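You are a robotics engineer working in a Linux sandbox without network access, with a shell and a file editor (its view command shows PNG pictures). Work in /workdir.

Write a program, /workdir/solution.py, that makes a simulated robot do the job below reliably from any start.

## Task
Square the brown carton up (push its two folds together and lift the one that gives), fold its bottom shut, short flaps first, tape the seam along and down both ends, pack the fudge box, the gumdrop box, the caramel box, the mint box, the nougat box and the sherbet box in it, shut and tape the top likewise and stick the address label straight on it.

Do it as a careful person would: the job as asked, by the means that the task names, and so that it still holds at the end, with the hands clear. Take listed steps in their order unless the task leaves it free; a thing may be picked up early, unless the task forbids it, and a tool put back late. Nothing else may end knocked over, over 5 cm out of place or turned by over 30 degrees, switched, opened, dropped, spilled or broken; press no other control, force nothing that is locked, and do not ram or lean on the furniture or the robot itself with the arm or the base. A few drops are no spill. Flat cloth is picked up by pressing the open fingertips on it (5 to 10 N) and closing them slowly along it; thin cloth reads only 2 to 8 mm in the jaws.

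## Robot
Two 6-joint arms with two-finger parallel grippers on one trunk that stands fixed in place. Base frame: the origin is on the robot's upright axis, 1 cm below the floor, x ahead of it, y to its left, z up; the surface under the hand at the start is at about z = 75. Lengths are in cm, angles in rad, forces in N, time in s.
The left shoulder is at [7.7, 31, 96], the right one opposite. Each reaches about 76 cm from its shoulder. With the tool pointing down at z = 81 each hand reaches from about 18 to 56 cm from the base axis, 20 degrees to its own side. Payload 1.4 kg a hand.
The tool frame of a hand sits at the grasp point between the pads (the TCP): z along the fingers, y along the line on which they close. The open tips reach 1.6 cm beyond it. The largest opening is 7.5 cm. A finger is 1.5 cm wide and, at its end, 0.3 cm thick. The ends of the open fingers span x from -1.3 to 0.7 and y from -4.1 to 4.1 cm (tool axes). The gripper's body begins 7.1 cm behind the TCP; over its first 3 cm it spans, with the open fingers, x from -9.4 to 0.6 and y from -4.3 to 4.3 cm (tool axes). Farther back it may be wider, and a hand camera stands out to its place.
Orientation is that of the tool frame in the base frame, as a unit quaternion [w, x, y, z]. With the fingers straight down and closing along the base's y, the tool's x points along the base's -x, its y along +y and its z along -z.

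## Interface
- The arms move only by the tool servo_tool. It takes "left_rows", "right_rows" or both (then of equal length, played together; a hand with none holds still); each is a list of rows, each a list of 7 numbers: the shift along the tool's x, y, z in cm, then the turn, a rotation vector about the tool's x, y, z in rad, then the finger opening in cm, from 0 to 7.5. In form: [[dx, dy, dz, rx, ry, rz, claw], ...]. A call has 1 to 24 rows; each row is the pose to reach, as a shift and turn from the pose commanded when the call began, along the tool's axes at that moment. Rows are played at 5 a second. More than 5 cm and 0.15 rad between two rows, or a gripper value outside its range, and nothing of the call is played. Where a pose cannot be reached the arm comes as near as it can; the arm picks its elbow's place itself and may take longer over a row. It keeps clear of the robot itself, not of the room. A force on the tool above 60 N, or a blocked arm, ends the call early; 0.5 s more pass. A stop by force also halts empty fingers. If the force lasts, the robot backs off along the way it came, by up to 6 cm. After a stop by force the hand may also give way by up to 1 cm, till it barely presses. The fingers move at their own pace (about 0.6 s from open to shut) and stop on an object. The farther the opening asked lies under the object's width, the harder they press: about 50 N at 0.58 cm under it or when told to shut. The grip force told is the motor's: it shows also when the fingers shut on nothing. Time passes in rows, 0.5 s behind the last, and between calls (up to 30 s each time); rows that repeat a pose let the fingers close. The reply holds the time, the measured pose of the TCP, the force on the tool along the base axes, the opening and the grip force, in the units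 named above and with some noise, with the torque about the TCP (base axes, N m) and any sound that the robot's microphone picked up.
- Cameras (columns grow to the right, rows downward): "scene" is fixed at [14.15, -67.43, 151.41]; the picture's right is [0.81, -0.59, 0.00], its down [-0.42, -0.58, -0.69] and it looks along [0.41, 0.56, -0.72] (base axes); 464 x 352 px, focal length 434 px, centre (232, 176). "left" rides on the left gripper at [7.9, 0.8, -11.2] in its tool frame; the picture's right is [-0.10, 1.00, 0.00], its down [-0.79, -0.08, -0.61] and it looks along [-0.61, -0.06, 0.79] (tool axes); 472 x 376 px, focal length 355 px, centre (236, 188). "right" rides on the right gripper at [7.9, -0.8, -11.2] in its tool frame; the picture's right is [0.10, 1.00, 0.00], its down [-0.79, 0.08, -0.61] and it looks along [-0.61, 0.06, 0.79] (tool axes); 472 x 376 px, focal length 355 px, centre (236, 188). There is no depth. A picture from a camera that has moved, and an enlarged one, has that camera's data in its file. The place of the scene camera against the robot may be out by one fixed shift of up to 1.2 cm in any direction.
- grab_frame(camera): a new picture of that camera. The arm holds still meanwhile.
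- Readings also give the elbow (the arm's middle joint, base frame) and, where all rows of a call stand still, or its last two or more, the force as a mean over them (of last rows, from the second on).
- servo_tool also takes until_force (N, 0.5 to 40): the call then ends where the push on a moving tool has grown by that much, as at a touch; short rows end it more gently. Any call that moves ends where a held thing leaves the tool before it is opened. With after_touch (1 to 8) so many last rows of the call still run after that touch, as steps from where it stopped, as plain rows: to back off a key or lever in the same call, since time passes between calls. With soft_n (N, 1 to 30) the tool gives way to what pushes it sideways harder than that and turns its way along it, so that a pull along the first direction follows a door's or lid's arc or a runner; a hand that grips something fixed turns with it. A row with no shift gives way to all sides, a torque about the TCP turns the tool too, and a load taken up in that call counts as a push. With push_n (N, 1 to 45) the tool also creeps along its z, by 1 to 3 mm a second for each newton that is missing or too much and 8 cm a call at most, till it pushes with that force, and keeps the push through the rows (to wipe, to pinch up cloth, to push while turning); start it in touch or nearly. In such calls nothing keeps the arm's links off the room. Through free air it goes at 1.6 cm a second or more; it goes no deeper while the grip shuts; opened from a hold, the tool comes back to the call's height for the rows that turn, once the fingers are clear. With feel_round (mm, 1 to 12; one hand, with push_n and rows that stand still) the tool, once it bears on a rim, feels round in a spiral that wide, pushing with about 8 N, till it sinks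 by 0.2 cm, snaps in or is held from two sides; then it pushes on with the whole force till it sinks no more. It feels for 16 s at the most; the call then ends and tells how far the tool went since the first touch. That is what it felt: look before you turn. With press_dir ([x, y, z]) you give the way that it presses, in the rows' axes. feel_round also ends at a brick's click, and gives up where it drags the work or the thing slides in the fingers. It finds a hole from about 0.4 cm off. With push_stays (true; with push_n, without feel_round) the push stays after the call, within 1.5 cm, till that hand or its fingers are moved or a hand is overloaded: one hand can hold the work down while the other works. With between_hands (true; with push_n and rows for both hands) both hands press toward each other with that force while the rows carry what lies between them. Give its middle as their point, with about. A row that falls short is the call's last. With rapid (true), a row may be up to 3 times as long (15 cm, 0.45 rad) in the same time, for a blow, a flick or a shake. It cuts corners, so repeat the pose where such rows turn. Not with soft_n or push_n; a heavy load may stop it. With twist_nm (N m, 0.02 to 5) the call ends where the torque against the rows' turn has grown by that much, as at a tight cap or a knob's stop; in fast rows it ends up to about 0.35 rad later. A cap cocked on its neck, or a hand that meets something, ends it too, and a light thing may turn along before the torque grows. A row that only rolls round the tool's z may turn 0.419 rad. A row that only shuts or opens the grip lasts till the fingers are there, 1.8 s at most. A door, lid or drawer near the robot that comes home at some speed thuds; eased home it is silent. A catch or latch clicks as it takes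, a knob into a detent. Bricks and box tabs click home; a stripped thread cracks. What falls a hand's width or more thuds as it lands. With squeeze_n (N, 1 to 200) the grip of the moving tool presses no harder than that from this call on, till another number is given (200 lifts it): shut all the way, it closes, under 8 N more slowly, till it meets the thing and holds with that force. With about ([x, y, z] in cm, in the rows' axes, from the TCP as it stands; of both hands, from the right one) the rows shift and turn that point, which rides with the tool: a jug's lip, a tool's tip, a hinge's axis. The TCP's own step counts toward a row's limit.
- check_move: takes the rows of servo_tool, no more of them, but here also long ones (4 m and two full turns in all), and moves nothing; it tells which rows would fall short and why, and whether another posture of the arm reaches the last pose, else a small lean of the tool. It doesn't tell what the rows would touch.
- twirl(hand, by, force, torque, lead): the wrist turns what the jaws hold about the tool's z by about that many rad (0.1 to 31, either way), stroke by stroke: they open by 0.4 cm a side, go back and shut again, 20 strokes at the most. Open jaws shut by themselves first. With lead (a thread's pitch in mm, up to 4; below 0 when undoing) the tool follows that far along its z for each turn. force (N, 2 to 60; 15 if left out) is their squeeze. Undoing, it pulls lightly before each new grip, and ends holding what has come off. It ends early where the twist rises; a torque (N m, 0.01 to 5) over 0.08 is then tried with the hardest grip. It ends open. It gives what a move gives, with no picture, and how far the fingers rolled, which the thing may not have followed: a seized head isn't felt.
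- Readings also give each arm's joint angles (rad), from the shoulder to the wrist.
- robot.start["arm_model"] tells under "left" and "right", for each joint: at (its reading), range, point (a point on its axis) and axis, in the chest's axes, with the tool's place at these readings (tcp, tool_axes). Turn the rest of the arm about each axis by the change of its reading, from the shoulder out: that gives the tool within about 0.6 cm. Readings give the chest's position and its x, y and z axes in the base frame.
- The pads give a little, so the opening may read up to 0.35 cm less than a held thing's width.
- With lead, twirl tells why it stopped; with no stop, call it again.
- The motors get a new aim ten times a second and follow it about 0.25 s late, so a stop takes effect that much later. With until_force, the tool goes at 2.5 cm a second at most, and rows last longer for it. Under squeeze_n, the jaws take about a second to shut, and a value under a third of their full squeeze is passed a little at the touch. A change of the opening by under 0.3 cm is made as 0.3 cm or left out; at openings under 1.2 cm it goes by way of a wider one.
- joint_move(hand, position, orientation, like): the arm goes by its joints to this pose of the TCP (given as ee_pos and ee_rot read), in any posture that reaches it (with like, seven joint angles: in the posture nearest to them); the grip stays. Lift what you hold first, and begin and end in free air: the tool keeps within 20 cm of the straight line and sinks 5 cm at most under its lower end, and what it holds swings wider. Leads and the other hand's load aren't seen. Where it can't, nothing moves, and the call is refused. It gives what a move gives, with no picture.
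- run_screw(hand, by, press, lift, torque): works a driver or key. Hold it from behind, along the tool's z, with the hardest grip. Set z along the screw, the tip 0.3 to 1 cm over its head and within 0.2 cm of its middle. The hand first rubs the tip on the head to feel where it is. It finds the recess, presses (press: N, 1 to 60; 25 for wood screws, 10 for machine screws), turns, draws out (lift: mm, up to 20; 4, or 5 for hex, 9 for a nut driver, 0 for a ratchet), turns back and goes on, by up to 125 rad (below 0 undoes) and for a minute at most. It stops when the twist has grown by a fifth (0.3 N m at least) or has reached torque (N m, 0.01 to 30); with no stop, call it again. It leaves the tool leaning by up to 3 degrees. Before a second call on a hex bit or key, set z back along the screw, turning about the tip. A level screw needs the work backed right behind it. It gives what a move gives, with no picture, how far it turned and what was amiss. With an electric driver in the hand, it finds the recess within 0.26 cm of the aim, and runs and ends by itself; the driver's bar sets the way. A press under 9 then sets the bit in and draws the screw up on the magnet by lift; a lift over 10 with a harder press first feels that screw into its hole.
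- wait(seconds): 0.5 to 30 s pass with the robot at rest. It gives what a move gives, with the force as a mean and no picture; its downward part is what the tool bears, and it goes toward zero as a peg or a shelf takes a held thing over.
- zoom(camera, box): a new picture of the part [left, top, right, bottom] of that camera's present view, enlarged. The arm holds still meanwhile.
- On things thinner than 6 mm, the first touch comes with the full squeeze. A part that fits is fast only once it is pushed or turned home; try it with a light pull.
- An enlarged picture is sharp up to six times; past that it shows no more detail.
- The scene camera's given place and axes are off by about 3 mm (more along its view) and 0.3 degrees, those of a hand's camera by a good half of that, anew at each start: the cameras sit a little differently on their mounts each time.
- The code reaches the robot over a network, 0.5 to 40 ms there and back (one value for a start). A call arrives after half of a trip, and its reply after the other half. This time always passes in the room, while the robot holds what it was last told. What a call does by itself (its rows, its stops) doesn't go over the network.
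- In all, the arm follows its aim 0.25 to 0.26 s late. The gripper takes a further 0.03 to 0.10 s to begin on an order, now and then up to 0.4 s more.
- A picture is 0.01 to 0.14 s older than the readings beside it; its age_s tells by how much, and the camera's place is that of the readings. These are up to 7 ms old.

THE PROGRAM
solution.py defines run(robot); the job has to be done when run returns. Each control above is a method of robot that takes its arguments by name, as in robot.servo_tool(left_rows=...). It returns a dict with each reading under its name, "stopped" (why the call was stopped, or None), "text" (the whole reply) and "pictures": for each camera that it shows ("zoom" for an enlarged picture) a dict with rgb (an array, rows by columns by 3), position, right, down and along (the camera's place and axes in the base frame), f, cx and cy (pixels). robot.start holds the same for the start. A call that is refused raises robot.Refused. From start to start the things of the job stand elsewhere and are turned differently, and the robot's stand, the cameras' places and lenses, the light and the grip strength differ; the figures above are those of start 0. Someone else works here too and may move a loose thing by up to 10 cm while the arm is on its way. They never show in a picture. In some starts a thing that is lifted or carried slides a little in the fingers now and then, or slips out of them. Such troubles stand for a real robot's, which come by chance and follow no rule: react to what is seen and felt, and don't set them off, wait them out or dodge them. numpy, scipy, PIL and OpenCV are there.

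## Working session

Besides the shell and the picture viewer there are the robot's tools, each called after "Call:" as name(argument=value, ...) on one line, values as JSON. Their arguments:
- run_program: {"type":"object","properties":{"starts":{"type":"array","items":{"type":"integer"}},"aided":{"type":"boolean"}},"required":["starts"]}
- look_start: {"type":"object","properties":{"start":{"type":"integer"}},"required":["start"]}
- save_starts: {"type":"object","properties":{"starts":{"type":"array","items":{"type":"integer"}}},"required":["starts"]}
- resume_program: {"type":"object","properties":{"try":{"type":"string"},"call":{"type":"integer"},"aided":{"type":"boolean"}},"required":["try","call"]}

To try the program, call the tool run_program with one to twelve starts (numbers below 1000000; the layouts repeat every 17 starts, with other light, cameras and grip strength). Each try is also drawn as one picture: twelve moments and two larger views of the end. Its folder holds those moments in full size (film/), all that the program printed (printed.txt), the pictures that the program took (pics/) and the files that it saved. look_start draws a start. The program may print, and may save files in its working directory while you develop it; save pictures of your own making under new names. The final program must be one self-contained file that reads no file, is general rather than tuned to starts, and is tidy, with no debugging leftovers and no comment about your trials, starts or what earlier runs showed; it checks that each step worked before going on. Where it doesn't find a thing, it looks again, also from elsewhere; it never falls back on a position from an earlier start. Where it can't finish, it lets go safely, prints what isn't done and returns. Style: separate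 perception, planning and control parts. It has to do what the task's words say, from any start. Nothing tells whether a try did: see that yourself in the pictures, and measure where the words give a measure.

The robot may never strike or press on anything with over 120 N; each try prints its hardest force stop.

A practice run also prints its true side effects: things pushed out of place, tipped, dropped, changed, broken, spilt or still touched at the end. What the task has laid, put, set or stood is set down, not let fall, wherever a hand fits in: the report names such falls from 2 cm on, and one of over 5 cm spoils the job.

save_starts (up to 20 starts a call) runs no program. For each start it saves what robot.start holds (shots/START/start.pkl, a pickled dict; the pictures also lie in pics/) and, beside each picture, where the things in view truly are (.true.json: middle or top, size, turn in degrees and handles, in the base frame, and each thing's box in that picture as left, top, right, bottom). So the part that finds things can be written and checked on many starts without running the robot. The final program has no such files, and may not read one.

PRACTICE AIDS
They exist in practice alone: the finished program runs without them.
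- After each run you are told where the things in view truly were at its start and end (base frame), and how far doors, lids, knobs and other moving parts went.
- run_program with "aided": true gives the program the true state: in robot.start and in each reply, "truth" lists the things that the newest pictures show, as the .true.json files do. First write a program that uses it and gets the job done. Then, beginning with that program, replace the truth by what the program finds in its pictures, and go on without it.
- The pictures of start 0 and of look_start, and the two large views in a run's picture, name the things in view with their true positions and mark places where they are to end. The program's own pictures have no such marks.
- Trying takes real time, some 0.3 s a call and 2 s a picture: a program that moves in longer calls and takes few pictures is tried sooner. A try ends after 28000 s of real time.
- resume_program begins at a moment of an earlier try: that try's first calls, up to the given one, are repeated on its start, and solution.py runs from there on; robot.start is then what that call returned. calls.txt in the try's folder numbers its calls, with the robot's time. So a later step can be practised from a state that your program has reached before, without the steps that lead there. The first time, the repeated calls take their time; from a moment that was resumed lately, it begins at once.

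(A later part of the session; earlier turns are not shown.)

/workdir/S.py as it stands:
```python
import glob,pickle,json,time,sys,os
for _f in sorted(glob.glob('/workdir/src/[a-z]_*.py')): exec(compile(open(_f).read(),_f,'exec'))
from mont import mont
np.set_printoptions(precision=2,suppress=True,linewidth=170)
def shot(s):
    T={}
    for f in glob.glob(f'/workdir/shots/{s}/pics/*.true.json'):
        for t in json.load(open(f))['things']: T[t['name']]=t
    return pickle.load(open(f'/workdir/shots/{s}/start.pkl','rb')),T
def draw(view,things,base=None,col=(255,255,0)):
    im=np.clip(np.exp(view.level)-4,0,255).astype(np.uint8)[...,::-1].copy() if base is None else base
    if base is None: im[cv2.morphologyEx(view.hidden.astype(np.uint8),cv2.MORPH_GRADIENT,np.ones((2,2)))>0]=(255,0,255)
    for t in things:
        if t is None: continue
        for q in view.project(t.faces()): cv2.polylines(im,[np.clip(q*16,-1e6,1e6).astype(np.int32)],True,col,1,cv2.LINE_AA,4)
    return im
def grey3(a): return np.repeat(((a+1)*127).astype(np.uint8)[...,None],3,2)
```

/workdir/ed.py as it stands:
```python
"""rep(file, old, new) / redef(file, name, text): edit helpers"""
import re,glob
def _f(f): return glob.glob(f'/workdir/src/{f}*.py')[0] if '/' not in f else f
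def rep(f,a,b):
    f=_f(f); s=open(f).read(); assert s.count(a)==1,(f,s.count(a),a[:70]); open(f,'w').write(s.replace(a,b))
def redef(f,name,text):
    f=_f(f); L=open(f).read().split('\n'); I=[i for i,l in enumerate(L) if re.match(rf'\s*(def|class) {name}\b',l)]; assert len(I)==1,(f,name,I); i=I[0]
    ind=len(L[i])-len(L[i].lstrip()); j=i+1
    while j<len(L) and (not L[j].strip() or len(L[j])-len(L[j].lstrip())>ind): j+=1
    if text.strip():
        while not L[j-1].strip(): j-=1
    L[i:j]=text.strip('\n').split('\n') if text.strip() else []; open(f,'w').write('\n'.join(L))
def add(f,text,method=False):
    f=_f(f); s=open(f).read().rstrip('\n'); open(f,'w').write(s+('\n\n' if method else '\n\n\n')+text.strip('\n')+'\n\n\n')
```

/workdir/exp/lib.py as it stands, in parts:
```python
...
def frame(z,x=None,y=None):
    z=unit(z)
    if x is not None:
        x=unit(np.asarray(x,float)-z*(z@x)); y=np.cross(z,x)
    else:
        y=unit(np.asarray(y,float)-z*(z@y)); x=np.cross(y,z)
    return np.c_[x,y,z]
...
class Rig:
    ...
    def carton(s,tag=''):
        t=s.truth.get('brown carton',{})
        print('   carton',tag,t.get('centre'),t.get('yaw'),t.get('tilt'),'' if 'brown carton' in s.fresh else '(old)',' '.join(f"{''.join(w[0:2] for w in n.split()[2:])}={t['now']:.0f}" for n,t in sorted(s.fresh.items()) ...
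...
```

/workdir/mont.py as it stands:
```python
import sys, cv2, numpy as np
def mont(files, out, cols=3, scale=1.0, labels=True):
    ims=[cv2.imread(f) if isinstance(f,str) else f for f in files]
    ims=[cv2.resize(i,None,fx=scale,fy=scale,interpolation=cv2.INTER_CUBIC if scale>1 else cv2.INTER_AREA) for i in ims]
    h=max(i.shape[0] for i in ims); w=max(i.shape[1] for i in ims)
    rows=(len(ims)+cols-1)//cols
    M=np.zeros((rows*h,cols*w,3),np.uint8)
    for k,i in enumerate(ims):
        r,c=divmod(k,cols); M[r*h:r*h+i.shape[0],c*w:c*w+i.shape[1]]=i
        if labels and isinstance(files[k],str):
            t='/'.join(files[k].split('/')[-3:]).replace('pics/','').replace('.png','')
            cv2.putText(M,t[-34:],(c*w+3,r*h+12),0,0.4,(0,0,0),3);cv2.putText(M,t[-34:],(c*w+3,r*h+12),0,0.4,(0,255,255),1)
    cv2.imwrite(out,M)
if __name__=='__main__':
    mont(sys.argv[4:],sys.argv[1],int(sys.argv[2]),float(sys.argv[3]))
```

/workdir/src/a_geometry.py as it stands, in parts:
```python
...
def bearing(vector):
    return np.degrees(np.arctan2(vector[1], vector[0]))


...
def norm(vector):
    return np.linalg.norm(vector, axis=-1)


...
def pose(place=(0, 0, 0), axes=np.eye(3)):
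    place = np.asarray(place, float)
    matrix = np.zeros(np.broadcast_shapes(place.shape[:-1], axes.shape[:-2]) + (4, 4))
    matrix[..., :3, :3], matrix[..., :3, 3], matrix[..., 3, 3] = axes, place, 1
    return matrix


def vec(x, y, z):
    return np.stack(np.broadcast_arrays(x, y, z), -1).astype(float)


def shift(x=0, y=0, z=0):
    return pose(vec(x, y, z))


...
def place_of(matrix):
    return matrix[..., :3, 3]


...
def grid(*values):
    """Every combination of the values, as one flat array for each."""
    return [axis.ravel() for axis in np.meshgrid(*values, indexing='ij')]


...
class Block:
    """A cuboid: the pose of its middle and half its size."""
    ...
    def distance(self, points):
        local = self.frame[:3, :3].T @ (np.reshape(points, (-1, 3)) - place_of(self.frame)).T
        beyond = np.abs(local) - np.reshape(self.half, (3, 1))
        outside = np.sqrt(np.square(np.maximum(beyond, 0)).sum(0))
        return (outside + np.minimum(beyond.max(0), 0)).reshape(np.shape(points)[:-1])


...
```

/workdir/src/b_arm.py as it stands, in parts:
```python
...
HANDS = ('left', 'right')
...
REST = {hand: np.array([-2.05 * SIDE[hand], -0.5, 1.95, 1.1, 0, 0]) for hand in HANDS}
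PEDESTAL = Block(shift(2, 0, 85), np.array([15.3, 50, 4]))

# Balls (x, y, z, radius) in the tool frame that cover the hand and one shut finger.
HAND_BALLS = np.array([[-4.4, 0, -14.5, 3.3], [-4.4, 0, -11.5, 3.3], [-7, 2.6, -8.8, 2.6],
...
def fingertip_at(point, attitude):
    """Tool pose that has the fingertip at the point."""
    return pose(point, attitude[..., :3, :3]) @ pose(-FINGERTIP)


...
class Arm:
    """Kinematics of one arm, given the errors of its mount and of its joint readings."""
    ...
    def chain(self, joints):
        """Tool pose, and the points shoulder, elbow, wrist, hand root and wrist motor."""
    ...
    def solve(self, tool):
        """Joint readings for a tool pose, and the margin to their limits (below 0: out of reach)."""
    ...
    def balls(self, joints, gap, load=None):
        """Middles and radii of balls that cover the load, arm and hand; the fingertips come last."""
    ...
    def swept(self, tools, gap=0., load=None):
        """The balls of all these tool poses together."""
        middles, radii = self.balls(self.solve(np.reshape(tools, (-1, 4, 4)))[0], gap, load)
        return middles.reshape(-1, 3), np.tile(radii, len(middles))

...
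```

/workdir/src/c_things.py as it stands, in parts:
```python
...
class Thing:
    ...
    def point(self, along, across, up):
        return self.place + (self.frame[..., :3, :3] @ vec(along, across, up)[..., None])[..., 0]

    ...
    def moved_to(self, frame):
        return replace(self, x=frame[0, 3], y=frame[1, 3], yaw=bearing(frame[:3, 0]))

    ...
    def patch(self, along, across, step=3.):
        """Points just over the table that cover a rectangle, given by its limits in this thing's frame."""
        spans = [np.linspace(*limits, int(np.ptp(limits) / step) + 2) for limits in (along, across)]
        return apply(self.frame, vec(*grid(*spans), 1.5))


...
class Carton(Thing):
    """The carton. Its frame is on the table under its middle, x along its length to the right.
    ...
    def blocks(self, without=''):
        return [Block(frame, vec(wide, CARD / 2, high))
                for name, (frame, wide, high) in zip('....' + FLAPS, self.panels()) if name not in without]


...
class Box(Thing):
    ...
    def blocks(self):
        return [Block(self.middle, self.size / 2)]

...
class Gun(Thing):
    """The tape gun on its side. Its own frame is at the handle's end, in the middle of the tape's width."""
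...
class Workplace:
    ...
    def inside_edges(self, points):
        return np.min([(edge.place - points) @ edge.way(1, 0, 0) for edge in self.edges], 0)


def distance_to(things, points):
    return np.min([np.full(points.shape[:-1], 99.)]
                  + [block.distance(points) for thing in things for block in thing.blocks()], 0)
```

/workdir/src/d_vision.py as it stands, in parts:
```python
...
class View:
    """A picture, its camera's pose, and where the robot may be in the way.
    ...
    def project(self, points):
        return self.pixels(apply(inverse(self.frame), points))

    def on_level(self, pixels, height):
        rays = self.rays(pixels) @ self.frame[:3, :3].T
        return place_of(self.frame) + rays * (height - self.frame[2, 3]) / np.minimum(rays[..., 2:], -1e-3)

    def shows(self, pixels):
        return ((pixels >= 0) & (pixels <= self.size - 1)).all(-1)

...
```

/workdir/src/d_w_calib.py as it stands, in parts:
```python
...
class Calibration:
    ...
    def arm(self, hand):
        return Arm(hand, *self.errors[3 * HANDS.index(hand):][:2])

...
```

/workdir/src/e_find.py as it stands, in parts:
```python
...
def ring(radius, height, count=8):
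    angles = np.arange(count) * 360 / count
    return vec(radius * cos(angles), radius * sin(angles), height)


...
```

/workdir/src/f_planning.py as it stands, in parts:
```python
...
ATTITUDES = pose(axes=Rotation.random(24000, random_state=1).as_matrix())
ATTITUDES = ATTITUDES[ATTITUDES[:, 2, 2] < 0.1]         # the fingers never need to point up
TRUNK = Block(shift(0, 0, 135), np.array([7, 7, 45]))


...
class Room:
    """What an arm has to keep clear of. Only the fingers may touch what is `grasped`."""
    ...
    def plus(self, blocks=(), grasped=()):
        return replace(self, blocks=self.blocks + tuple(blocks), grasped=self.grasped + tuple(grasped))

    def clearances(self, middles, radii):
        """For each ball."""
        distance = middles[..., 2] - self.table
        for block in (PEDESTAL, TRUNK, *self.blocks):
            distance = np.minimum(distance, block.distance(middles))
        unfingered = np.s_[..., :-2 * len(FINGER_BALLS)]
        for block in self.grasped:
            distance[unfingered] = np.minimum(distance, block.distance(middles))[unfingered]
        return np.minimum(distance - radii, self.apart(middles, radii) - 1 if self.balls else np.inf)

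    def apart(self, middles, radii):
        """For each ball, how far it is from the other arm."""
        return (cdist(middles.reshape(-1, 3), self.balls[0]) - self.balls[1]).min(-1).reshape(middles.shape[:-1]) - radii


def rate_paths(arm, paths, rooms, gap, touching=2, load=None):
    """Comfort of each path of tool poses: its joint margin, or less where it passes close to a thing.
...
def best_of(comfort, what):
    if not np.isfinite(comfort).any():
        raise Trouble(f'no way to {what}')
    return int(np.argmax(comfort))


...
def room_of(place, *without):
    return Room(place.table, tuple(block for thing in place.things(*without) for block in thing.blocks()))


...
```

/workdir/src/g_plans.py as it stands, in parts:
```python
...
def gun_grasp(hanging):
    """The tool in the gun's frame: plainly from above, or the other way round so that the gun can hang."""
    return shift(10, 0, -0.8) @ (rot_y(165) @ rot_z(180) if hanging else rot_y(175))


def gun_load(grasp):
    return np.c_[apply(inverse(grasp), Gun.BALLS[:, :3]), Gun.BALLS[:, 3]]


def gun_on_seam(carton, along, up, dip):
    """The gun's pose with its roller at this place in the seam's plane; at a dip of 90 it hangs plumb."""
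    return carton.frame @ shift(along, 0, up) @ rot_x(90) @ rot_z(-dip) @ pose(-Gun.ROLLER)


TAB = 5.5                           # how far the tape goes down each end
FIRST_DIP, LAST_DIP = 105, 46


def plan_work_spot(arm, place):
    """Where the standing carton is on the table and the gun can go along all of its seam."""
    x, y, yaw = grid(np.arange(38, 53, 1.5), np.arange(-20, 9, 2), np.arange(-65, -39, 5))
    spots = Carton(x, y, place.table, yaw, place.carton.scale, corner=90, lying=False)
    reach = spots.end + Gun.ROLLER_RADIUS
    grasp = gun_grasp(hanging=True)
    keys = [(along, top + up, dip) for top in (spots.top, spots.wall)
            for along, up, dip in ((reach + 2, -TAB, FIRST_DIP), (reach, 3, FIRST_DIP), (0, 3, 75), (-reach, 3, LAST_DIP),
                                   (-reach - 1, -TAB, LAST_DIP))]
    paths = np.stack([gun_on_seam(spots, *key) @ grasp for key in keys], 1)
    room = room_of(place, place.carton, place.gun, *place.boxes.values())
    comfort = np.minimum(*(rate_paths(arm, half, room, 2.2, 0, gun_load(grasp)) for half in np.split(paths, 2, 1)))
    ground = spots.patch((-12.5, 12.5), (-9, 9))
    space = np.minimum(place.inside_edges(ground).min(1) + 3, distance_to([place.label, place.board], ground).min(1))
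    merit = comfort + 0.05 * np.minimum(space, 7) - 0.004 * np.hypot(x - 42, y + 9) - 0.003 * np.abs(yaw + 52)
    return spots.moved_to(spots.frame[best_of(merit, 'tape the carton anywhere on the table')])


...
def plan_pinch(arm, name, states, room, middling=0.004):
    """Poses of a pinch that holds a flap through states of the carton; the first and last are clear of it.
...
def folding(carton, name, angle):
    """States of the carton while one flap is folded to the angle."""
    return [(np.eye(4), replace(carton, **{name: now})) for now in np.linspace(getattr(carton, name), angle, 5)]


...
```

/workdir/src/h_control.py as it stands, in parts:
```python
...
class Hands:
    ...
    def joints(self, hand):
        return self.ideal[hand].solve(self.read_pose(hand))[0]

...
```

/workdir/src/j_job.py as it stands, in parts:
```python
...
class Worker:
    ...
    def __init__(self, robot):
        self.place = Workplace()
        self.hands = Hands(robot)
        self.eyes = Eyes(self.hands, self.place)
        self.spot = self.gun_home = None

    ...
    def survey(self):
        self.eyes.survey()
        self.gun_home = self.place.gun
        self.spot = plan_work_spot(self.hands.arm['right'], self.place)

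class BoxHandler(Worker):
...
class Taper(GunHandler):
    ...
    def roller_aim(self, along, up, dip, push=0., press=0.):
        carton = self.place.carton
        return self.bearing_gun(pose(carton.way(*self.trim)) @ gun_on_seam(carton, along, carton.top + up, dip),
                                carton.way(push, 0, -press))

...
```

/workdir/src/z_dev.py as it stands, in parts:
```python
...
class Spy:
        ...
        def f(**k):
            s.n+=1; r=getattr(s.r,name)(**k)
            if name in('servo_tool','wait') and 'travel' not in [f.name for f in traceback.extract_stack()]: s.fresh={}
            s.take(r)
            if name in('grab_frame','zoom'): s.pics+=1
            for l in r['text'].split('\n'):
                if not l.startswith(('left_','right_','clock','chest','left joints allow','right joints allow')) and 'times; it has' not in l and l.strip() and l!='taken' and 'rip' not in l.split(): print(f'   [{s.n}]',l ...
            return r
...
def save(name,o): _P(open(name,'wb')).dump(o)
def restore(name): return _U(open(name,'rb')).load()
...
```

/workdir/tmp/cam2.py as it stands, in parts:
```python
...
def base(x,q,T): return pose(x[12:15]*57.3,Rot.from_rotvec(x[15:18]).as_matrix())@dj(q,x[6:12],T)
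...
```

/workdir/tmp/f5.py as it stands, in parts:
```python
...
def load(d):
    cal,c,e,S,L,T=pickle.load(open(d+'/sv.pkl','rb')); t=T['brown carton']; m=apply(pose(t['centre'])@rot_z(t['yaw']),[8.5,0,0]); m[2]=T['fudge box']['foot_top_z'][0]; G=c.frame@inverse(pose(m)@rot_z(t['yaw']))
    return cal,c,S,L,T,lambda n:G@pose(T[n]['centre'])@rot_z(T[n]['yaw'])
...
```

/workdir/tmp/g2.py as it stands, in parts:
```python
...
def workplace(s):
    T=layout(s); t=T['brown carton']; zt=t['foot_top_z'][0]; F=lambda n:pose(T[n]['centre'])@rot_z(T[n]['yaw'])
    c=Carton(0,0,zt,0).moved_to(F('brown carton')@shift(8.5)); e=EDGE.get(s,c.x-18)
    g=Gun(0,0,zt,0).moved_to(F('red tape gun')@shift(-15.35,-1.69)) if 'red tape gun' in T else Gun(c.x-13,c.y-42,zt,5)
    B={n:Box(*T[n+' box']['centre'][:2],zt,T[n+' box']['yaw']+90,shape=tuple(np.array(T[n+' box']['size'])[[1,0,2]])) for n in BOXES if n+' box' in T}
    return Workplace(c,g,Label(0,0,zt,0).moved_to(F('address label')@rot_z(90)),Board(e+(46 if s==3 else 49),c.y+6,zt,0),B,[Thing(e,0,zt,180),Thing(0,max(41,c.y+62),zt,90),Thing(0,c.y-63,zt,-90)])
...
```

Call:
run_program(starts=[13], aided=true)

```text
start 13: the program ran to its end; ended at 34 s after 901 calls; force stops 0; side effects: none; picture: runs/052_start13/film.png
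truly, at the start (base frame, cm): brown carton middle [40.6, -4.5, 73.3], turned -95.0 degrees; fudge box middle [58.2, 24.9, 74.7], turned 73.0 degrees; brown carton inside top [36.2, -4.1, 81.9], turned -95.0 degrees; gumdrop box middle [30.4, 27.7, 74.4], turned 48.0 degrees; caramel box middle [35.7, 16.3, 74.6], turned -63.0 degrees; mint box middle [46.1, 28.1, 74.2], turned 93.0 degrees; nougat box middle [65.1, 12.2, 74.4], turned 136.0 degrees; sherbet box middle [58.8, -7.6, 74.5], turned -169.0 degrees; address label middle [55.5, -41.4, 80.6], turned -95.0 degrees; brown carton left bottom flap middle [32.0, -0.2, 74.0], turned to 0.0 degrees (shut 90.0, open 0.0); brown carton left wall middle [40.9, -1.0, 74.0], turned to 2.0 degrees (shut 90.0, open 0.0); brown carton front bottom flap middle [31.3, -3.7, 73.3], turned to 0.0 degrees (shut 90.0, open 0.0); brown carton back bottom flap middle [29.8, -20.6, 74.2], turned to 0.0 degrees (shut 90.0, open 0.0); brown carton left top flap middle [49.9, -1.7, 74.0], turned to 0.0 degrees (shut 90.0, open 0.0); brown carton right bottom flap middle [29.9, -24.1, 73.6], turned to -0.0 degrees (shut 90.0, open 0.0); brown carton back wall middle [39.2, -21.4, 74.2], turned to 178.0 degrees (shut 90.0, open 0.0)
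truly, at the end (base frame, cm): brown carton middle [40.6, -4.5, 73.3], turned -95.0 degrees; fudge box middle [58.2, 24.9, 74.7], turned 73.0 degrees; brown carton inside top [36.2, -4.1, 81.9], turned -95.0 degrees; gumdrop box middle [30.4, 27.7, 74.4], turned 48.0 degrees; caramel box middle [35.7, 16.3, 74.6], turned -63.0 degrees; mint box middle [46.1, 28.1, 74.2], turned 93.0 degrees; nougat box middle [65.1, 12.2, 74.4], turned 136.0 degrees; sherbet box middle [58.8, -7.6, 74.5], turned -169.0 degrees; address label middle [55.5, -41.4, 80.6], turned -95.0 degrees; brown carton left bottom flap middle [32.0, -0.2, 74.0], turned to 0.0 degrees (shut 90.0, open 0.0); brown carton left wall middle [40.9, -1.0, 74.0], turned to 2.0 degrees (shut 90.0, open 0.0); brown carton front bottom flap middle [31.3, -3.7, 73.3], turned to 0.0 degrees (shut 90.0, open 0.0); brown carton back bottom flap middle [29.8, -20.6, 74.2], turned to 0.0 degrees (shut 90.0, open 0.0); brown carton left top flap middle [49.9, -1.7, 74.0], turned to 0.0 degrees (shut 90.0, open 0.0); brown carton right bottom flap middle [29.9, -24.1, 73.6], turned to -0.0 degrees (shut 90.0, open 0.0); brown carton back wall middle [39.2, -21.4, 74.2], turned to 178.0 degrees (shut 90.0, open 0.0)
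truly, parts that move: brown carton left bottom flap turns from 90 (shut) to 0 (open) degrees: 0 at the start, 0 to 0 on the way, 0 at the end; brown carton left wall turns from 90 (shut) to 0 (open) degrees: 2 at the start, 2 to 2 on the way, 2 at the end; brown carton front bottom flap turns from 90 (shut) to 0 (open) degrees: 0 at the start, 0 to 0 on the way, 0 at the end; brown carton back bottom flap turns from 90 (shut) to 0 (open) degrees: 0 at the start, 0 to 0 on the way, 0 at the end; brown carton left top flap turns from 90 (shut) to 0 (open) degrees: 0 at the start, 0 to 0 on the way, 0 at the end; brown carton right bottom flap turns from 90 (shut) to 0 (open) degrees: -0 at the start, -0 to -0 on the way, -0 at the end; brown carton back wall turns from 90 (shut) to 0 (open) degrees: 178 at the start, 178 to 178 on the way, 178 at the end
1
every row is in reach
left hand would fall short: row 1 (row 1: the arm would meet the other arm; short by 3.5 cm and 0.175 rad; another posture of the arm reaches the last pose)
right hand would fall short: row 1 (row 1: the arm would meet the other arm; short by 0.8 cm and 0.07 rad; another posture of the arm reaches the last pose)
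```

```bash
cd /workdir && export PYTHONPATH=$PYTHONPATH:. OMP_NUM_THREADS=1 OPENBLAS_NUM_THREADS=1; cat > tmp/guard2.py <<'E'
from S import *
import pickle
A={h:Arm(h) for h in HANDS}
def cl(a,b):
    (ma,ra),(mb,rb)=a,b; D=cdist(ma,mb)-ra[:,None]-rb; return round(D.min(),1),np.unravel_index(D.argmin(),D.shape)
O=pickle.load(open('runs/052_start13/guard.pkl','rb')); ds=[cl(A['left'].swept(a),A['right'].swept(b)) for a,b,t in O]
print([d for d,o in zip(ds,O) if 'other arm' in o[2]],np.histogram([d[0] for d in ds],range(-1,7))[0], set(o[2][:40] for o in O))
J=restore('runs/051_start13/mark10.pkl')[0]; H=J.hands
print(cl(H.balls('left'),H.arm['right'].balls(H.joints('right'),2)), H.joints('left'),H.joints('right'))
for h in HANDS: print(np.array(H.arm[h].chain(H.joints(h))[1]).round(0).tolist())
E
python3 tmp/guard2.py; sed -n '335,336p' runs/051_start13/calls.txt | cut -c1-300; ls runs/051_start13/film
```

```text
[(np.float64(3.3), (np.int64(3), np.int64(20)))] [ 12  38  69 115 188 239 239] {'left hand would fall short: row 1 (row 1', 'every row is in reach'}
(np.float64(2.1), (np.int64(20), np.int64(30))) [-0.26  0.7   1.35  0.94  0.94 -1.23] [ 1.18  0.33  1.62  0.15  1.05 -0.52]
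[[8.0, 30.0, 96.0], [24.0, 26.0, 116.0], [48.0, 20.0, 111.0], [49.0, 19.0, 103.0], [55.0, 18.0, 105.0]]
[[7.0, -28.0, 96.0], [10.0, -20.0, 121.0], [20.0, 3.0, 117.0], [22.0, 9.0, 114.0], [23.0, 12.0, 119.0]]
335 603.2 s servo_tool
336 603.2 s zoom
00_450s.png
01_476s.png
02_476s.png
03_502s.png
04_502s.png
05_529s.png
06_529s.png
07_560s.png
08_560s.png
09_590s.png
10_590s.png
11_618s.png
```

```bash
cd /workdir && export PYTHONPATH=$PYTHONPATH:. OMP_NUM_THREADS=1 OPENBLAS_NUM_THREADS=1; cat > tmp/h2.py <<'E'
from S import *
J=restore('runs/050_start13/mark9.pkl')[0]; H=J.hands; c0=J.place.carton; L,R=H.arm['left'],H.arm['right']
for x,y,yaw in ((42,-8,-65),(42,-8,-55),(42,-8,-45),(48,-8,-65),(48,-8,-55),(46,-2,-50),(46,-14,-55),(52,-10,-65)):
    c=J.place.carton=replace(c0,x=x,y=y,yaw=yaw); wall=c.end+1.25; o=[]
    for last in (46,36):
        st=[(a,1.25,d,-1,9) for a,d in np.linspace((2,105),(.6-c.end,46),5)]+[(-wall,z,d,F,0) for z in (0,-5.5) for d in (46,last) for F in (0,5.5)]+[(-wall-4,-5.5,46,0,0)]
        aims=np.array([J.roller_aim(*s) for s in st]); tools=np.array([gun_on_seam(c,s[0],c.top+s[1],s[2])@J.grasp for s in st])
        room=replace(J.room(),balls=R.swept(np.vstack([aims,tools]),2.2,H.load['right'])); o.append('| m%.2f'%R.solve(aims)[1].min())
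        for s in (-8,-3):
            T=fingertip_at(c.point(s,6.5,c.top),ATTITUDES); q,m=L.solve(T); k=m>.1; q,T=q[k],T[k]; b=L.balls(q,0)
            k=J.room().clearances(*b)[:,:-2].min(1)>-.3; ap=room.apart(b[0][k],b[1])[:,:-6].min(1); i=ap.argmax(); o.append('s%d %.1f z%s'%(s,ap[i],(c.frame[:3,:3].T@T[k][i][:3,2]).round(1)))
    print(x,y,yaw,*o)
E
python3 tmp/h2.py
```

```text
42 -8 -65 | m0.36 s-8 -1.8 z[ 0.8 -0.6 -0.3] s-3 -3.2 z[ 0.7 -0.3 -0.6] | m0.28 s-8 -3.1 z[ 0.7 -0.3 -0.6] s-3 -3.5 z[ 0.8 -0.5 -0.4]
42 -8 -55 | m0.47 s-8 1.0 z[ 0.7 -0.6 -0.4] s-3 -0.0 z[ 0.6 -0.4 -0.6] | m0.38 s-8 0.3 z[ 0.5 -0.6 -0.6] s-3 -0.9 z[ 0.6 -0.4 -0.6]
42 -8 -45 | m0.59 s-8 4.7 z[ 0.2 -0.8 -0.5] s-3 4.4 z[ 0.3 -0.8 -0.6] | m0.49 s-8 4.4 z[ 0.2 -0.8 -0.5] s-3 3.9 z[ 0.3 -0.8 -0.6]
48 -8 -65 | m0.47 s-8 -3.1 z[ 0.8 -0.5 -0.4] s-3 -3.9 z[ 0.8 -0.2 -0.6] | m0.39 s-8 -3.5 z[ 0.7 -0.5 -0.6] s-3 -4.1 z[ 0.8 -0.2 -0.6]
48 -8 -55 | m0.61 s-8 -1.1 z[ 0.7 -0.6 -0.3] s-3 -1.9 z[ 0.6 -0.6 -0.6] | m0.51 s-8 -1.3 z[ 0.6 -0.6 -0.6] s-3 -2.5 z[ 0.7 -0.4 -0.6]
46 -2 -50 | m0.60 s-8 -0.2 z[ 0.6 -0.4 -0.7] s-3 -1.3 z[ 0.7 -0.4 -0.6] | m0.51 s-8 -1.0 z[ 0.6 -0.5 -0.6] s-3 -2.0 z[ 0.7 -0.4 -0.6]
46 -14 -55 | m0.61 s-8 2.7 z[ 0.5 -0.7 -0.5] s-3 1.2 z[ 0.6 -0.6 -0.6] | m0.50 s-8 1.9 z[ 0.5 -0.7 -0.5] s-3 0.3 z[ 0.6 -0.6 -0.6]
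52 -10 -65 | m0.57 s-8 -3.4 z[ 0.7 -0.3 -0.6] s-3 -4.1 z[ 0.8 -0.2 -0.6] | m0.48 s-8 -3.9 z[ 0.8 -0.5 -0.4] s-3 -4.2 z[ 0.8 -0.2 -0.6]
```

```bash
cd /workdir && export PYTHONPATH=$PYTHONPATH:. OMP_NUM_THREADS=1 OPENBLAS_NUM_THREADS=1; cat > tmp/h3.py <<'E'
from S import *
import S
from multiprocessing import Pool
J=restore('runs/050_start13/mark9.pkl')[0]; H=J.hands; c0=J.place.carton; H.arm=H.ideal; L,R=H.arm['left'],H.arm['right']; J.trim*=0
best=[0]; _b=S.best_of
def bo(c,w): best[0]=np.max(c); return _b(c,w)
S.best_of=bo
def one(a):
    x,y,d=a; yaw=bearing([x-6,y-30])+d; o=[]
    for shut in (False,True):
        c=J.place.carton=replace(c0,x=x,y=y,yaw=yaw,table=74,other_end_shut=shut,corner=90); wall=c.end+1.25; base=Room(74)
        st=[(a,1.25,d,-1,9) for a,d in np.linspace((2,105),(.6-c.end,46),5)]+[(-wall,z,d,F,0) for z in (0,-5.5) for d in (46,36) for F in (0,5.5)]+[(-wall-4,-5.5,46,0,0)]
        aims=np.array([J.roller_aim(*s) for s in st]); tools=np.array([gun_on_seam(c,s[0],c.top+s[1],s[2])@J.grasp for s in st])
        first=np.array([J.roller_aim(*s) for s in ((wall+3,-5.5,105),(wall,-5.5,105,-5.5),(wall,2,105,0,9))])
        room=replace(base,balls=R.swept(np.vstack([aims,tools]),2.2,H.load['right']))
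        T=fingertip_at(c.point(-8,6.5,c.top),ATTITUDES); q,m=L.solve(T); b=L.balls(q[m>.1],0)
        k=base.plus(c.blocks()).clearances(*b)[:,:-2].min(1)>-.3; ap=room.apart(b[0][k],b[1])[:,:-6].min(1)
        o.append('| %.2f %.2f ped%.0f ap%.0f'%(R.solve(first)[1].min(),R.solve(aims)[1].min(),(PEDESTAL.distance(room.balls[0])-room.balls[1]).min(),ap.max()))
        for h,n,stt in (('right','R',{}),('right','L',dict(R=25)),('left','L',dict(R=25)),('left','F',dict(R=90,L=90)),('left','N',dict(R=90,L=90,F=90))):
            cc=replace(c,**{**dict(N=0,R=0,F=0,L=0),**stt})
            try: plan_pinch(H.arm[h],n,folding(cc,n,50),base); o.append('%s%s%.0f'%(h[0],n,100*best[0]))
            except Trouble: o.append('----')
    return '%d %d %.0f '%(x,y,yaw)+' '.join(o)
for s in Pool(2).imap(one,[(x,y,d) for x,y in ((42,-8),(42,-16),(47,-3),(47,-12),(52,-4),(52,-14)) for d in (2,8,16)]): print(s)
E
python3 tmp/h3.py
```

```text
42 -8 -45 | 0.47 0.49 ped8 ap5 rR38 rL42 ---- lF37 lN43 | 0.47 0.49 ped-1 ap5 rR46 rL45 ---- lF30 lN45
42 -8 -39 | 0.40 0.56 ped7 ap7 rR38 rL38 ---- lF37 lN43 | 0.40 0.51 ped-1 ap7 rR45 rL44 ---- lF35 lN44
42 -8 -31 | 0.11 0.54 ped5 ap7 rR30 rL30 ---- lF37 lN42 | 0.31 0.38 ped-1 ap7 rR44 rL38 ---- lF37 lN44
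42 -16 -50 | 0.37 0.45 ped8 ap6 rR38 rL38 ---- lF37 lN42 | 0.37 0.45 ped-1 ap6 rR46 rL44 ---- lF37 lN43
42 -16 -44 | 0.31 0.51 ped8 ap7 rR38 rL37 ---- lF37 lN42 | 0.31 0.38 ped-1 ap7 rR46 rL43 ---- lF37 lN42
42 -16 -36 | 0.11 0.39 ped6 ap7 rR37 rL30 ---- lF37 lN42 | 0.23 0.21 ped-1 ap7 rR44 rL37 ---- lF37 lN42
47 -3 -37 | 0.02 0.72 ped8 ap5 rR30 rL37 ---- lF37 lN43 | 0.42 0.53 ped1 ap5 rR37 rL38 ---- lF30 lN45
47 -3 -31 | 0.00 0.64 ped8 ap6 rR30 rL30 ---- lF37 lN43 | 0.13 0.43 ped1 ap6 rR30 rL38 ---- lF36 lN44
47 -3 -23 | 0.00 0.37 ped8 ap6 rR13 rL30 ---- lF37 lN42 | 0.00 0.31 ped1 ap6 rR30 rL30 ---- lF37 lN43
47 -12 -44 | 0.19 0.66 ped8 ap6 rR30 rL37 ---- lF37 lN42 | 0.40 0.47 ped2 ap6 rR44 rL39 ---- lF37 lN43
47 -12 -38 | 0.00 0.58 ped8 ap6 rR30 rL30 ---- lF37 lN42 | 0.32 0.37 ped1 ap6 rR39 rL38 ---- lF37 lN42
47 -12 -30 | 0.00 0.40 ped8 ap6 rR30 rL30 ---- lF37 lN42 | 0.00 0.23 ped1 ap6 rR35 rL30 ---- lF37 lN42
52 -4 -34 | 0.00 0.35 ped11 ap5 rR13 rL30 ---- lF37 lN42 | 0.00 0.45 ped3 ap5 rR30 rL30 ---- lF37 lN43
52 -4 -28 | 0.00 0.15 ped10 ap5 ---- rL30 ---- lF37 lN42 | 0.00 0.36 ped3 ap5 rR19 rL30 ---- lF37 lN43
52 -4 -20 | 0.00 0.00 ped9 ap5 ---- rL13 ---- lF37 lN42 | 0.00 0.26 ped2 ap5 rR6 rL27 ---- lF37 lN42
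52 -14 -42 | 0.00 0.56 ped11 ap4 rR23 rL30 ---- lF37 lN41 | 0.01 0.38 ped5 ap4 rR30 rL33 ---- lF37 lN42
52 -14 -36 | 0.00 0.35 ped11 ap5 rR13 rL30 ---- lF37 lN41 | 0.00 0.29 ped4 ap5 rR30 rL30 ---- lF37 lN42
52 -14 -28 | 0.00 0.05 ped10 ap5 ---- rL13 ---- lF37 lN40 | 0.00 0.18 ped3 ap5 rR21 rL30 ---- lF37 lN41
```

```bash
cd /workdir
python3 - <<'E'
from PIL import Image
import glob
a=Image.open('runs/050_start13/dbg0326.png').crop((60,0,220,130)).resize((480,390),Image.LANCZOS); b=Image.open('runs/050_start13/dbg0280.png').crop((140,20,340,170)).resize((520,390),Image.LANCZOS); c=Image.open('start0/pics/000_left.png')
m=Image.new('RGB',(1472,390)); m.paste(a.point(lambda v:min(255,v*2)),(0,0)); m.paste(b.point(lambda v:min(255,v*2)),(480,0)); m.paste(c,(1000,0)); m.save('tmp/m.png')
E
```

```text
(no output)
```

View /workdir/tmp/m.png

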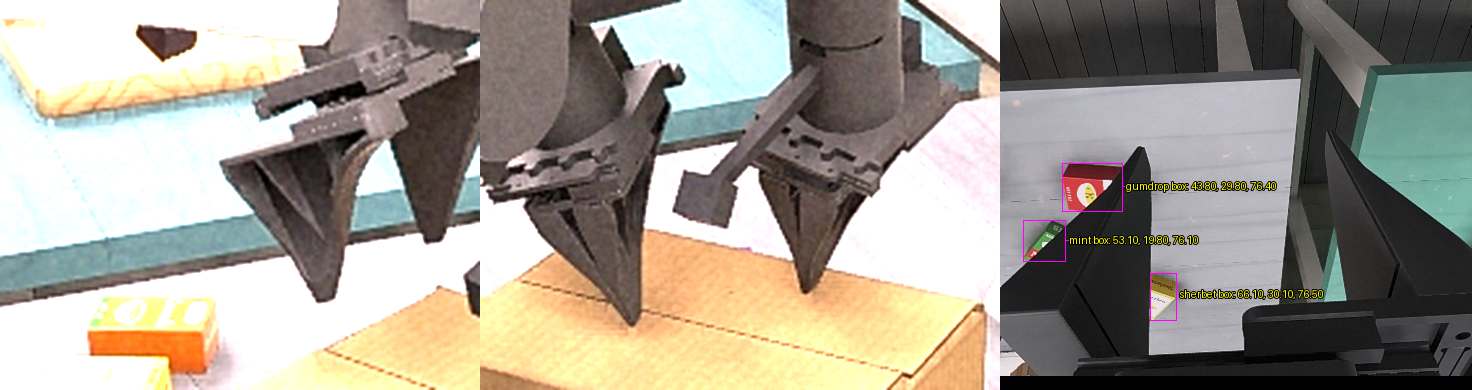

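```bash
cd /workdir && export PYTHONPATH=$PYTHONPATH:. OMP_NUM_THREADS=1 OPENBLAS_NUM_THREADS=1; python3 - <<'E'
from ed import *
rep('f_',"self.apart(middles, radii) - 1 if self.balls","(self.apart(middles, radii) - 2.5) / 2 if self.balls")
rep('g_',"FIRST_DIP, LAST_DIP = 105, 46","FIRST_DIP, LAST_DIP = 98, 46")
redef('g_','plan_work_spot','''
def plan_work_spot(arms, place, upright):
    """Where the carton stands on the table and the gun can go along all of its seam.

    The seam points just past the left shoulder, so that the left arm can reach along the gun's far side.
    """
    shoulder = place_of(arms['left'].base)
    x, y, past = grid(np.arange(40, 53, 1), np.arange(-20, 15, 1.5), [1, 3, 5, 8])
    yaw = bearing([x - shoulder[0], y - shoulder[1]]) + past
    spots = Carton(x, y, place.table, yaw, place.carton.scale, corner=90, lying=False, other_end_shut=upright)
    wall, grasp = spots.end + Gun.ROLLER_RADIUS, gun_grasp(hanging=True)
    stations = ((wall + 4, -TAB, FIRST_DIP), (wall + 2, 3, FIRST_DIP), (0, 3, 75), (-wall, 3, LAST_DIP), (-wall - 1, -TAB, LAST_DIP))
    paths = np.stack([gun_on_seam(spots, along, spots.top + up, dip) @ grasp for along, up, dip in stations], 1)
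    room = room_of(place, place.carton, place.gun, *place.boxes.values())
    ground = spots.patch((-12.5, 12.5), (-9, 9))
    merit = (rate_paths(arms['right'], paths, room, 2.2, 0, gun_load(grasp)) - 0.02 * np.abs(past - 5)
             + 0.06 * np.minimum(place.inside_edges(ground).min(1), 1.5)
             + 0.04 * np.minimum(distance_to([place.label, place.board], ground).min(1), 8))
    merit -= 0.03 * np.maximum(norm((spots.place - shoulder)[:, :2]), 44) if upright else 0.004 * np.hypot(x - 42, y + 7)
    return spots.moved_to(spots.frame[best_of(merit, 'tape the carton anywhere on the table')])
''')
rep('j_',"""        self.spot = plan_work_spot(self.hands.arm['right'], self.place)
""","""        self.spot, self.packing_spot = (plan_work_spot(self.hands.arm, self.place, upright) for upright in (False, True))
""")
rep('j_',"self.spot = self.gun_home = None","self.spot = self.packing_spot = self.gun_home = None")
E
cat > tmp/h4.py <<'E'
from tmp.g2 import *
for s in range(17):
    P=workplace(s); sp=[plan_work_spot(ARMS,P,u) for u in (False,True)]
    print(s,'e%.0f'%P.edges[0].x,'flat',f(P.carton),*[f(c)+'%.0f/%.0f'%(c.yaw-bearing(c.place-[6,30,0]),norm(c.place[:2]-[6,30])) for c in sp],'label',f(P.label),*['%s(%.0f,%.0f)'%(n[0],b.x,b.y) for n,b in P.boxes.items()])
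E
python3 tmp/h4.py
```

```text
0 e29 flat (46,-22,-98) (45,-16,-48)1/60 (47,-8,-38)5/56 label (63,-41,-4) f(39,13) g(44,30) c(68,16) m(53,20) n(74,-3) s(66,30)
1 e28 flat (46,-13,-95) (44,-17,-46)5/60 (47,-8,-38)5/56 label (61,-41,-5) f(42,35) g(64,25) c(54,21) m(40,20) n(66,-2) s(74,10)
2 e17 flat (33,-14,-104) (44,-17,-46)5/60 (47,-6,-37)5/55 label (54,-30,-4) f(20,23) g(37,18) c(49,11) m(47,25) n(25,39) s(44,35)
3 e24 flat (50,10,-86) (43,-18,-50)3/61 (47,1,-30)5/50 label (70,-22,-14) f(41,35) g(28,15) c(46,47) m(56,38) n(30,36) s(57,48)
4 e22 flat (40,-18,-92) (44,-18,-49)3/62 (47,-8,-38)5/56 label (57,-46,-2) f(31,8) g(43,9) c(64,-11) m(45,28) n(60,3) s(55,24)
5 e21 flat (39,-11,-99) (44,-17,-46)5/60 (47,-8,-38)5/56 label (59,-38,6) f(30,22) g(51,30) c(59,40) m(42,19) n(56,12) s(65,27)
6 e24 flat (42,-12,-111) (44,-17,-46)5/60 (47,-8,-38)5/56 label (64,-36,-23) f(27,18) g(30,28) c(41,22) m(63,20) n(51,18) s(41,35)
7 e11 flat (29,-24,-89) (43,-20,-50)3/62 (43,-18,-50)3/61 label (49,-45,-4) f(23,5) g(24,27) c(33,12) m(51,-12) n(58,13) s(40,27)
8 e16 flat (35,-27,-105) (43,-20,-50)3/62 (44,-17,-46)5/60 label (58,-51,-42) f(23,3) g(30,23) c(46,7) m(59,-1) n(60,-10) s(33,12)
9 e29 flat (47,-16,-95) (45,-16,-46)3/60 (48,-4,-36)3/54 label (70,-36,-1) f(37,10) g(40,21) c(50,21) m(72,11) n(51,11) s(52,34)
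10 e29 flat (46,-20,-115) (45,-16,-48)1/60 (47,-8,-38)5/56 label (70,-51,21) f(37,8) g(36,22) c(64,17) m(59,8) n(71,-18) s(53,22)
11 e16 flat (30,-20,-94) (43,-18,-50)3/61 (44,-17,-46)5/60 label (46,-48,-4) f(28,24) g(47,22) c(52,-20) m(57,6) n(56,18) s(57,-4)
12 e18 flat (33,-23,-96) (44,-17,-46)5/60 (44,-17,-46)5/60 label (48,-52,-6) f(34,10) g(49,22) c(59,-8) m(60,10) n(28,21) s(51,5)
13 e22 flat (40,-13,-95) (44,-17,-46)5/60 (48,-6,-36)5/56 label (56,-41,-5) f(58,25) g(30,28) c(36,16) m(46,28) n(65,12) s(59,-8)
14 e32 flat (49,-11,-87) (45,-16,-48)1/60 (48,-6,-38)3/56 label (68,-38,3) f(53,22) g(43,37) c(61,37) m(39,25) n(68,15) s(72,2)
15 e16 flat (34,-5,-82) (46,-10,-44)1/56 (47,-5,-37)3/54 label (60,-27,15) f(32,29) g(53,31) c(68,30) m(42,24) n(39,42) s(63,-7)
16 e25 flat (42,-10,-80) (44,-17,-46)5/60 (48,-4,-36)3/54 label (65,-45,24) f(35,20) g(51,34) c(60,11) m(45,18) n(57,24) s(64,-6)
```

```bash
cd /workdir && export PYTHONPATH=$PYTHONPATH:. OMP_NUM_THREADS=1 OPENBLAS_NUM_THREADS=1; cat > tmp/h5.py <<'E'
from tmp.g2 import *
P=workplace(13); R=ARMS['right']; g=gun_grasp(True); print(P.table)
for up in (0,1):
  for x,y in ((40,-16),(40,-8),(40,0),(44,-8),(44,0),(44,6),(47,2)):
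    c=Carton(x,y,P.table,bearing([x-6,y-30])+4,corner=90,lying=False,other_end_shut=up); wall=13.55; o=[]
    for a,u,d in ((wall+4,-TAB,98),(wall+2,3,98),(-wall,3,46),(-wall-1,-TAB,46),(-wall,-4,46),(-wall,-4,55)):
        q,m=R.solve(gun_on_seam(c,a,c.top+u,d)@g); B,r=R.balls(q,2.2,gun_load(g)); D=PEDESTAL.distance(B)-r
        o.append('| %.2f '%m+('x%.0f'%(B[:,0]+r-(B[:,2]-P.table)*.53).max() if a>0 else 'p%.1f(%d)'%(D.min(),D.argmin())))
    print(up,f(c),*o)
E
python3 tmp/h5.py
```

```text
73.1
0 (40,-16,-50) | 0.51 x49 | 0.53 x43 | 0.63 p13.2(19) | 0.61 p8.0(29) | 0.63 p9.5(29) | 0.70 p10.6(29)
0 (40,-8,-44) | 0.62 x51 | 0.64 x45 | 0.67 p12.4(19) | 0.65 p7.9(17) | 0.67 p9.2(18) | 0.79 p9.7(18)
0 (40,0,-37) | 0.70 x53 | 0.64 x47 | 0.75 p11.6(19) | 0.72 p6.8(17) | 0.75 p8.0(18) | 0.86 p8.6(18)
0 (44,-8,-41) | 0.59 x56 | 0.42 x50 | 0.83 p13.7(0) | 0.80 p8.2(29) | 0.81 p9.8(29) | 0.82 p11.2(29)
0 (44,0,-34) | 0.49 x58 | 0.19 x52 | 0.90 p13.7(0) | 0.87 p8.1(29) | 0.90 p9.7(29) | 0.97 p11.1(29)
0 (44,6,-28) | 0.16 x59 | -0.11 x53 | 0.98 p13.6(0) | 0.96 p8.1(29) | 0.98 p9.7(29) | 1.08 p11.2(29)
0 (47,2,-30) | 0.03 x62 | -0.23 x55 | 1.04 p13.7(0) | 0.95 p8.9(29) | 0.97 p10.6(29) | 0.99 p12.3(29)
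1 (40,-16,-50) | 0.51 x54 | 0.53 x48 | 0.63 p8.2(29) | 0.51 p-0.3(29) | 0.51 p1.2(29) | 0.46 p2.3(29)
1 (40,-8,-44) | 0.62 x55 | 0.64 x50 | 0.67 p8.2(29) | 0.65 p-0.3(29) | 0.67 p1.2(29) | 0.65 p2.2(29)
1 (40,0,-37) | 0.70 x58 | 0.73 x51 | 0.75 p7.5(17) | 0.72 p-0.3(29) | 0.75 p1.2(29) | 0.83 p2.2(29)
1 (44,-8,-41) | 0.59 x60 | 0.61 x54 | 0.78 p8.5(29) | 0.64 p0.4(29) | 0.64 p2.0(29) | 0.61 p3.8(29)
1 (44,0,-34) | 0.66 x62 | 0.63 x56 | 0.90 p8.4(29) | 0.72 p0.1(29) | 0.77 p1.8(29) | 0.78 p3.7(29)
1 (44,6,-28) | 0.45 x64 | 0.30 x58 | 0.98 p8.4(29) | 0.74 p0.0(29) | 0.79 p1.8(29) | 0.88 p3.7(29)
1 (47,2,-30) | 0.31 x66 | 0.17 x60 | 0.94 p9.4(29) | 0.69 p2.5(29) | 0.74 p3.9(29) | 0.81 p6.0(29)
```

```bash
cd /workdir && export PYTHONPATH=$PYTHONPATH:. OMP_NUM_THREADS=1 OPENBLAS_NUM_THREADS=1; cat > tmp/h5.py <<'E'
from tmp.g2 import *
P=workplace(13); R=ARMS['right']; g=gun_grasp(True); room=room_of(P,P.carton,P.gun,*P.boxes.values())
for x,y in ((44,-17),(42,-7),(44,0)):
    c=Carton(x,y,P.table,bearing([x-6,y-30])+4,corner=90,lying=False); wall=13.55; o=[]
    for a,u,d in ((wall+4,-TAB,98),(wall+2,3,98),(0,3,75),(-wall,3,46),(-wall-1,-TAB,46)):
        q,m=R.solve(gun_on_seam(c,a,c.top+u,d)@g); B,r=R.balls(q,2.2,gun_load(g)); D=room.clearances(B,r)
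        o.append('| %.2f %.1f(%d)%s'%(m,D.min(),D.argmin(),B[D.argmin()].round(0)))
    print(f(c),*o)
E
python3 tmp/h5.py; python3 - <<'E'
from PIL import Image
import glob
print(Image.open('/workdir/runs/051_start13/film.png').size, Image.open('/workdir/runs/051_start13/film/11_618s.png').size)
E
```

```text
(44,-17,-47) | 0.49 5.2(19)[ 57. -31.  87.] | 0.44 12.5(0)[ 13. -32. 105.] | 1.07 13.2(0)[  5. -30. 106.] | 0.80 1.9(8)[ 11. -11. 119.] | 0.61 1.1(8)[ 11. -10. 111.]
(42,-7,-42) | 0.61 11.2(19)[ 56. -20.  87.] | 0.62 13.0(0)[ 12. -30. 106.] | 1.13 13.5(0)[  6. -30. 106.] | 0.75 -1.9(8)[  9.  -4. 119.] | 0.73 -2.4(8)[  8.  -4. 111.]
(44,0,-34) | 0.49 11.0(16)[ 66. -15.  95.] | 0.19 11.4(0)[ 15. -29. 104.] | 1.30 13.8(0)[  7. -29. 107.] | 0.90 -1.7(7)[  9.  -6. 120.] | 0.87 -2.1(7)[  9.  -5. 113.]
(1280, 1000) (640, 400)
```

View /workdir/runs/051_start13/film/11_618s.png

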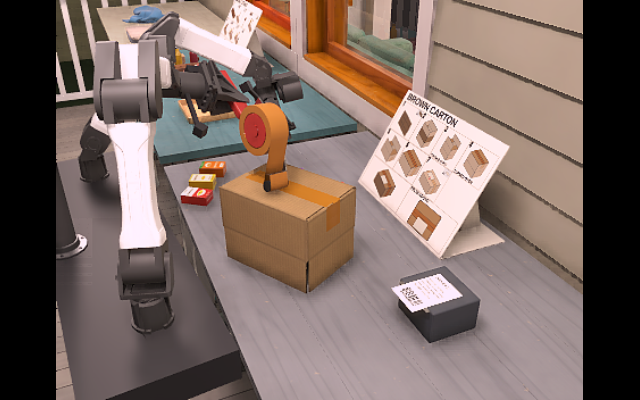

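```bash
cd /workdir && export PYTHONPATH=$PYTHONPATH:. OMP_NUM_THREADS=1 OPENBLAS_NUM_THREADS=1; cat > tmp/h6.py <<'E'
from S import *
import pickle
st=pickle.load(open('shots/13/start.pkl','rb')); p=st['pictures']['scene']; F=pose(p['position'],np.c_[p['right'],p['down'],p['along']]); v=View(p,F); print(p['position'])
for px,z in (((87,243),89),((70,256),89),((76,240),89.5),((153,322),89),((95,172),89)): print(v.on_level((np.array(px)-[56.4,0])*.88,z).round(1))
import glob
best=[]
for d in glob.glob('shots/*/start.pkl'):
    st=pickle.load(open(d,'rb')); p=st['pictures']['scene']; v=View(p,pose(p['position'],np.c_[p['right'],p['down'],p['along']])); best.append((v.shows(v.project(vec(-3,0,np.arange(89,130,2.)))).sum(),d))
print(sorted(best)[-3:])
d=sorted(best)[-1][1]; st=pickle.load(open(d,'rb')); p=st['pictures']['scene']; v=View(p,pose(p['position'],np.c_[p['right'],p['down'],p['along']])); im=np.clip(p['rgb']*1.6,0,255).astype(np.uint8).copy()
for z in (89,100,110): 
    for q in v.project(ring(2.5,z,12)): cv2.circle(im,q.round().astype(int).tolist(),1,(255,0,0),-1)
cv2.imwrite('tmp/m.png',im[...,::-1])
E
python3 tmp/h6.py
```

```text
[  -2.5  -105.6   149.62]
[-0.5 -6.1 89. ]
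[-3.9 -9.1 89. ]
[-2.2 -4.8 89.5]
[  5.5 -34.6  89. ]
[ 5.8 25.1 89. ]
[(np.int64(21), 'shots/4/start.pkl'), (np.int64(21), 'shots/5/start.pkl'), (np.int64(21), 'shots/5000/start.pkl')]
```

View /workdir/tmp/m.png

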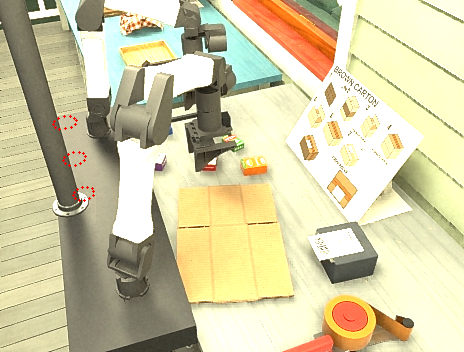

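```bash
cd /workdir && export PYTHONPATH=$PYTHONPATH:. OMP_NUM_THREADS=1 OPENBLAS_NUM_THREADS=1; python3 - <<'E'
from ed import *
rep('f_',"TRUNK = Block(shift(0, 0, 135), np.array([7, 7, 45]))\n","")
rep('b_',"np.array([15.3, 50, 4]))\n","np.array([15.3, 50, 4]))\nTRUNK = Block(shift(-5.5, 0, 135), np.array([4, 4, 45]))\n")
rep('g_',"TAB = 5.5 ","TAB = 5.0 ")
E
python3 tmp/h4.py | cut -d' ' -f1,2,5-8
```

```text
0 e29 (45,-12,-46)1/58 (44,2,-31)5/47 label (63,-41,-4)
1 e28 (44,-11,-42)5/56 (43,6,-29)5/44 label (61,-41,-5)
2 e17 (40,-5,-41)5/49 (40,2,-34)5/44 label (54,-30,-4)
3 e24 (42,-6,-40)5/51 (41,4,-32)5/44 label (70,-22,-14)
4 e22 (42,-6,-40)5/51 (40,2,-34)5/44 label (57,-46,-2)
5 e21 (42,-6,-40)5/51 (45,2,-30)5/48 label (59,-38,6)
6 e24 (42,-6,-40)5/51 (41,6,-30)5/43 label (64,-36,-23)
7 e11 (40,-8,-43)5/51 (40,2,-34)5/44 label (49,-45,-4)
8 e16 (41,-6,-41)5/51 (40,2,-34)5/44 label (58,-51,-42)
9 e29 (45,-10,-42)3/56 (45,2,-30)5/48 label (70,-36,-1)
10 e29 (45,-12,-46)1/58 (44,2,-31)5/47 label (70,-51,21)
11 e16 (41,-6,-41)5/51 (40,2,-34)5/44 label (46,-48,-4)
12 e18 (42,-6,-40)5/51 (40,2,-34)5/44 label (48,-52,-6)
13 e22 (42,-6,-40)5/51 (45,2,-30)5/48 label (56,-41,-5)
14 e32 (45,-10,-44)1/56 (43,6,-29)5/44 label (68,-38,3)
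15 e16 (41,-6,-41)5/51 (40,2,-34)5/44 label (60,-27,15)
16 e25 (42,-6,-40)5/51 (42,7,-28)5/43 label (65,-45,24)
```

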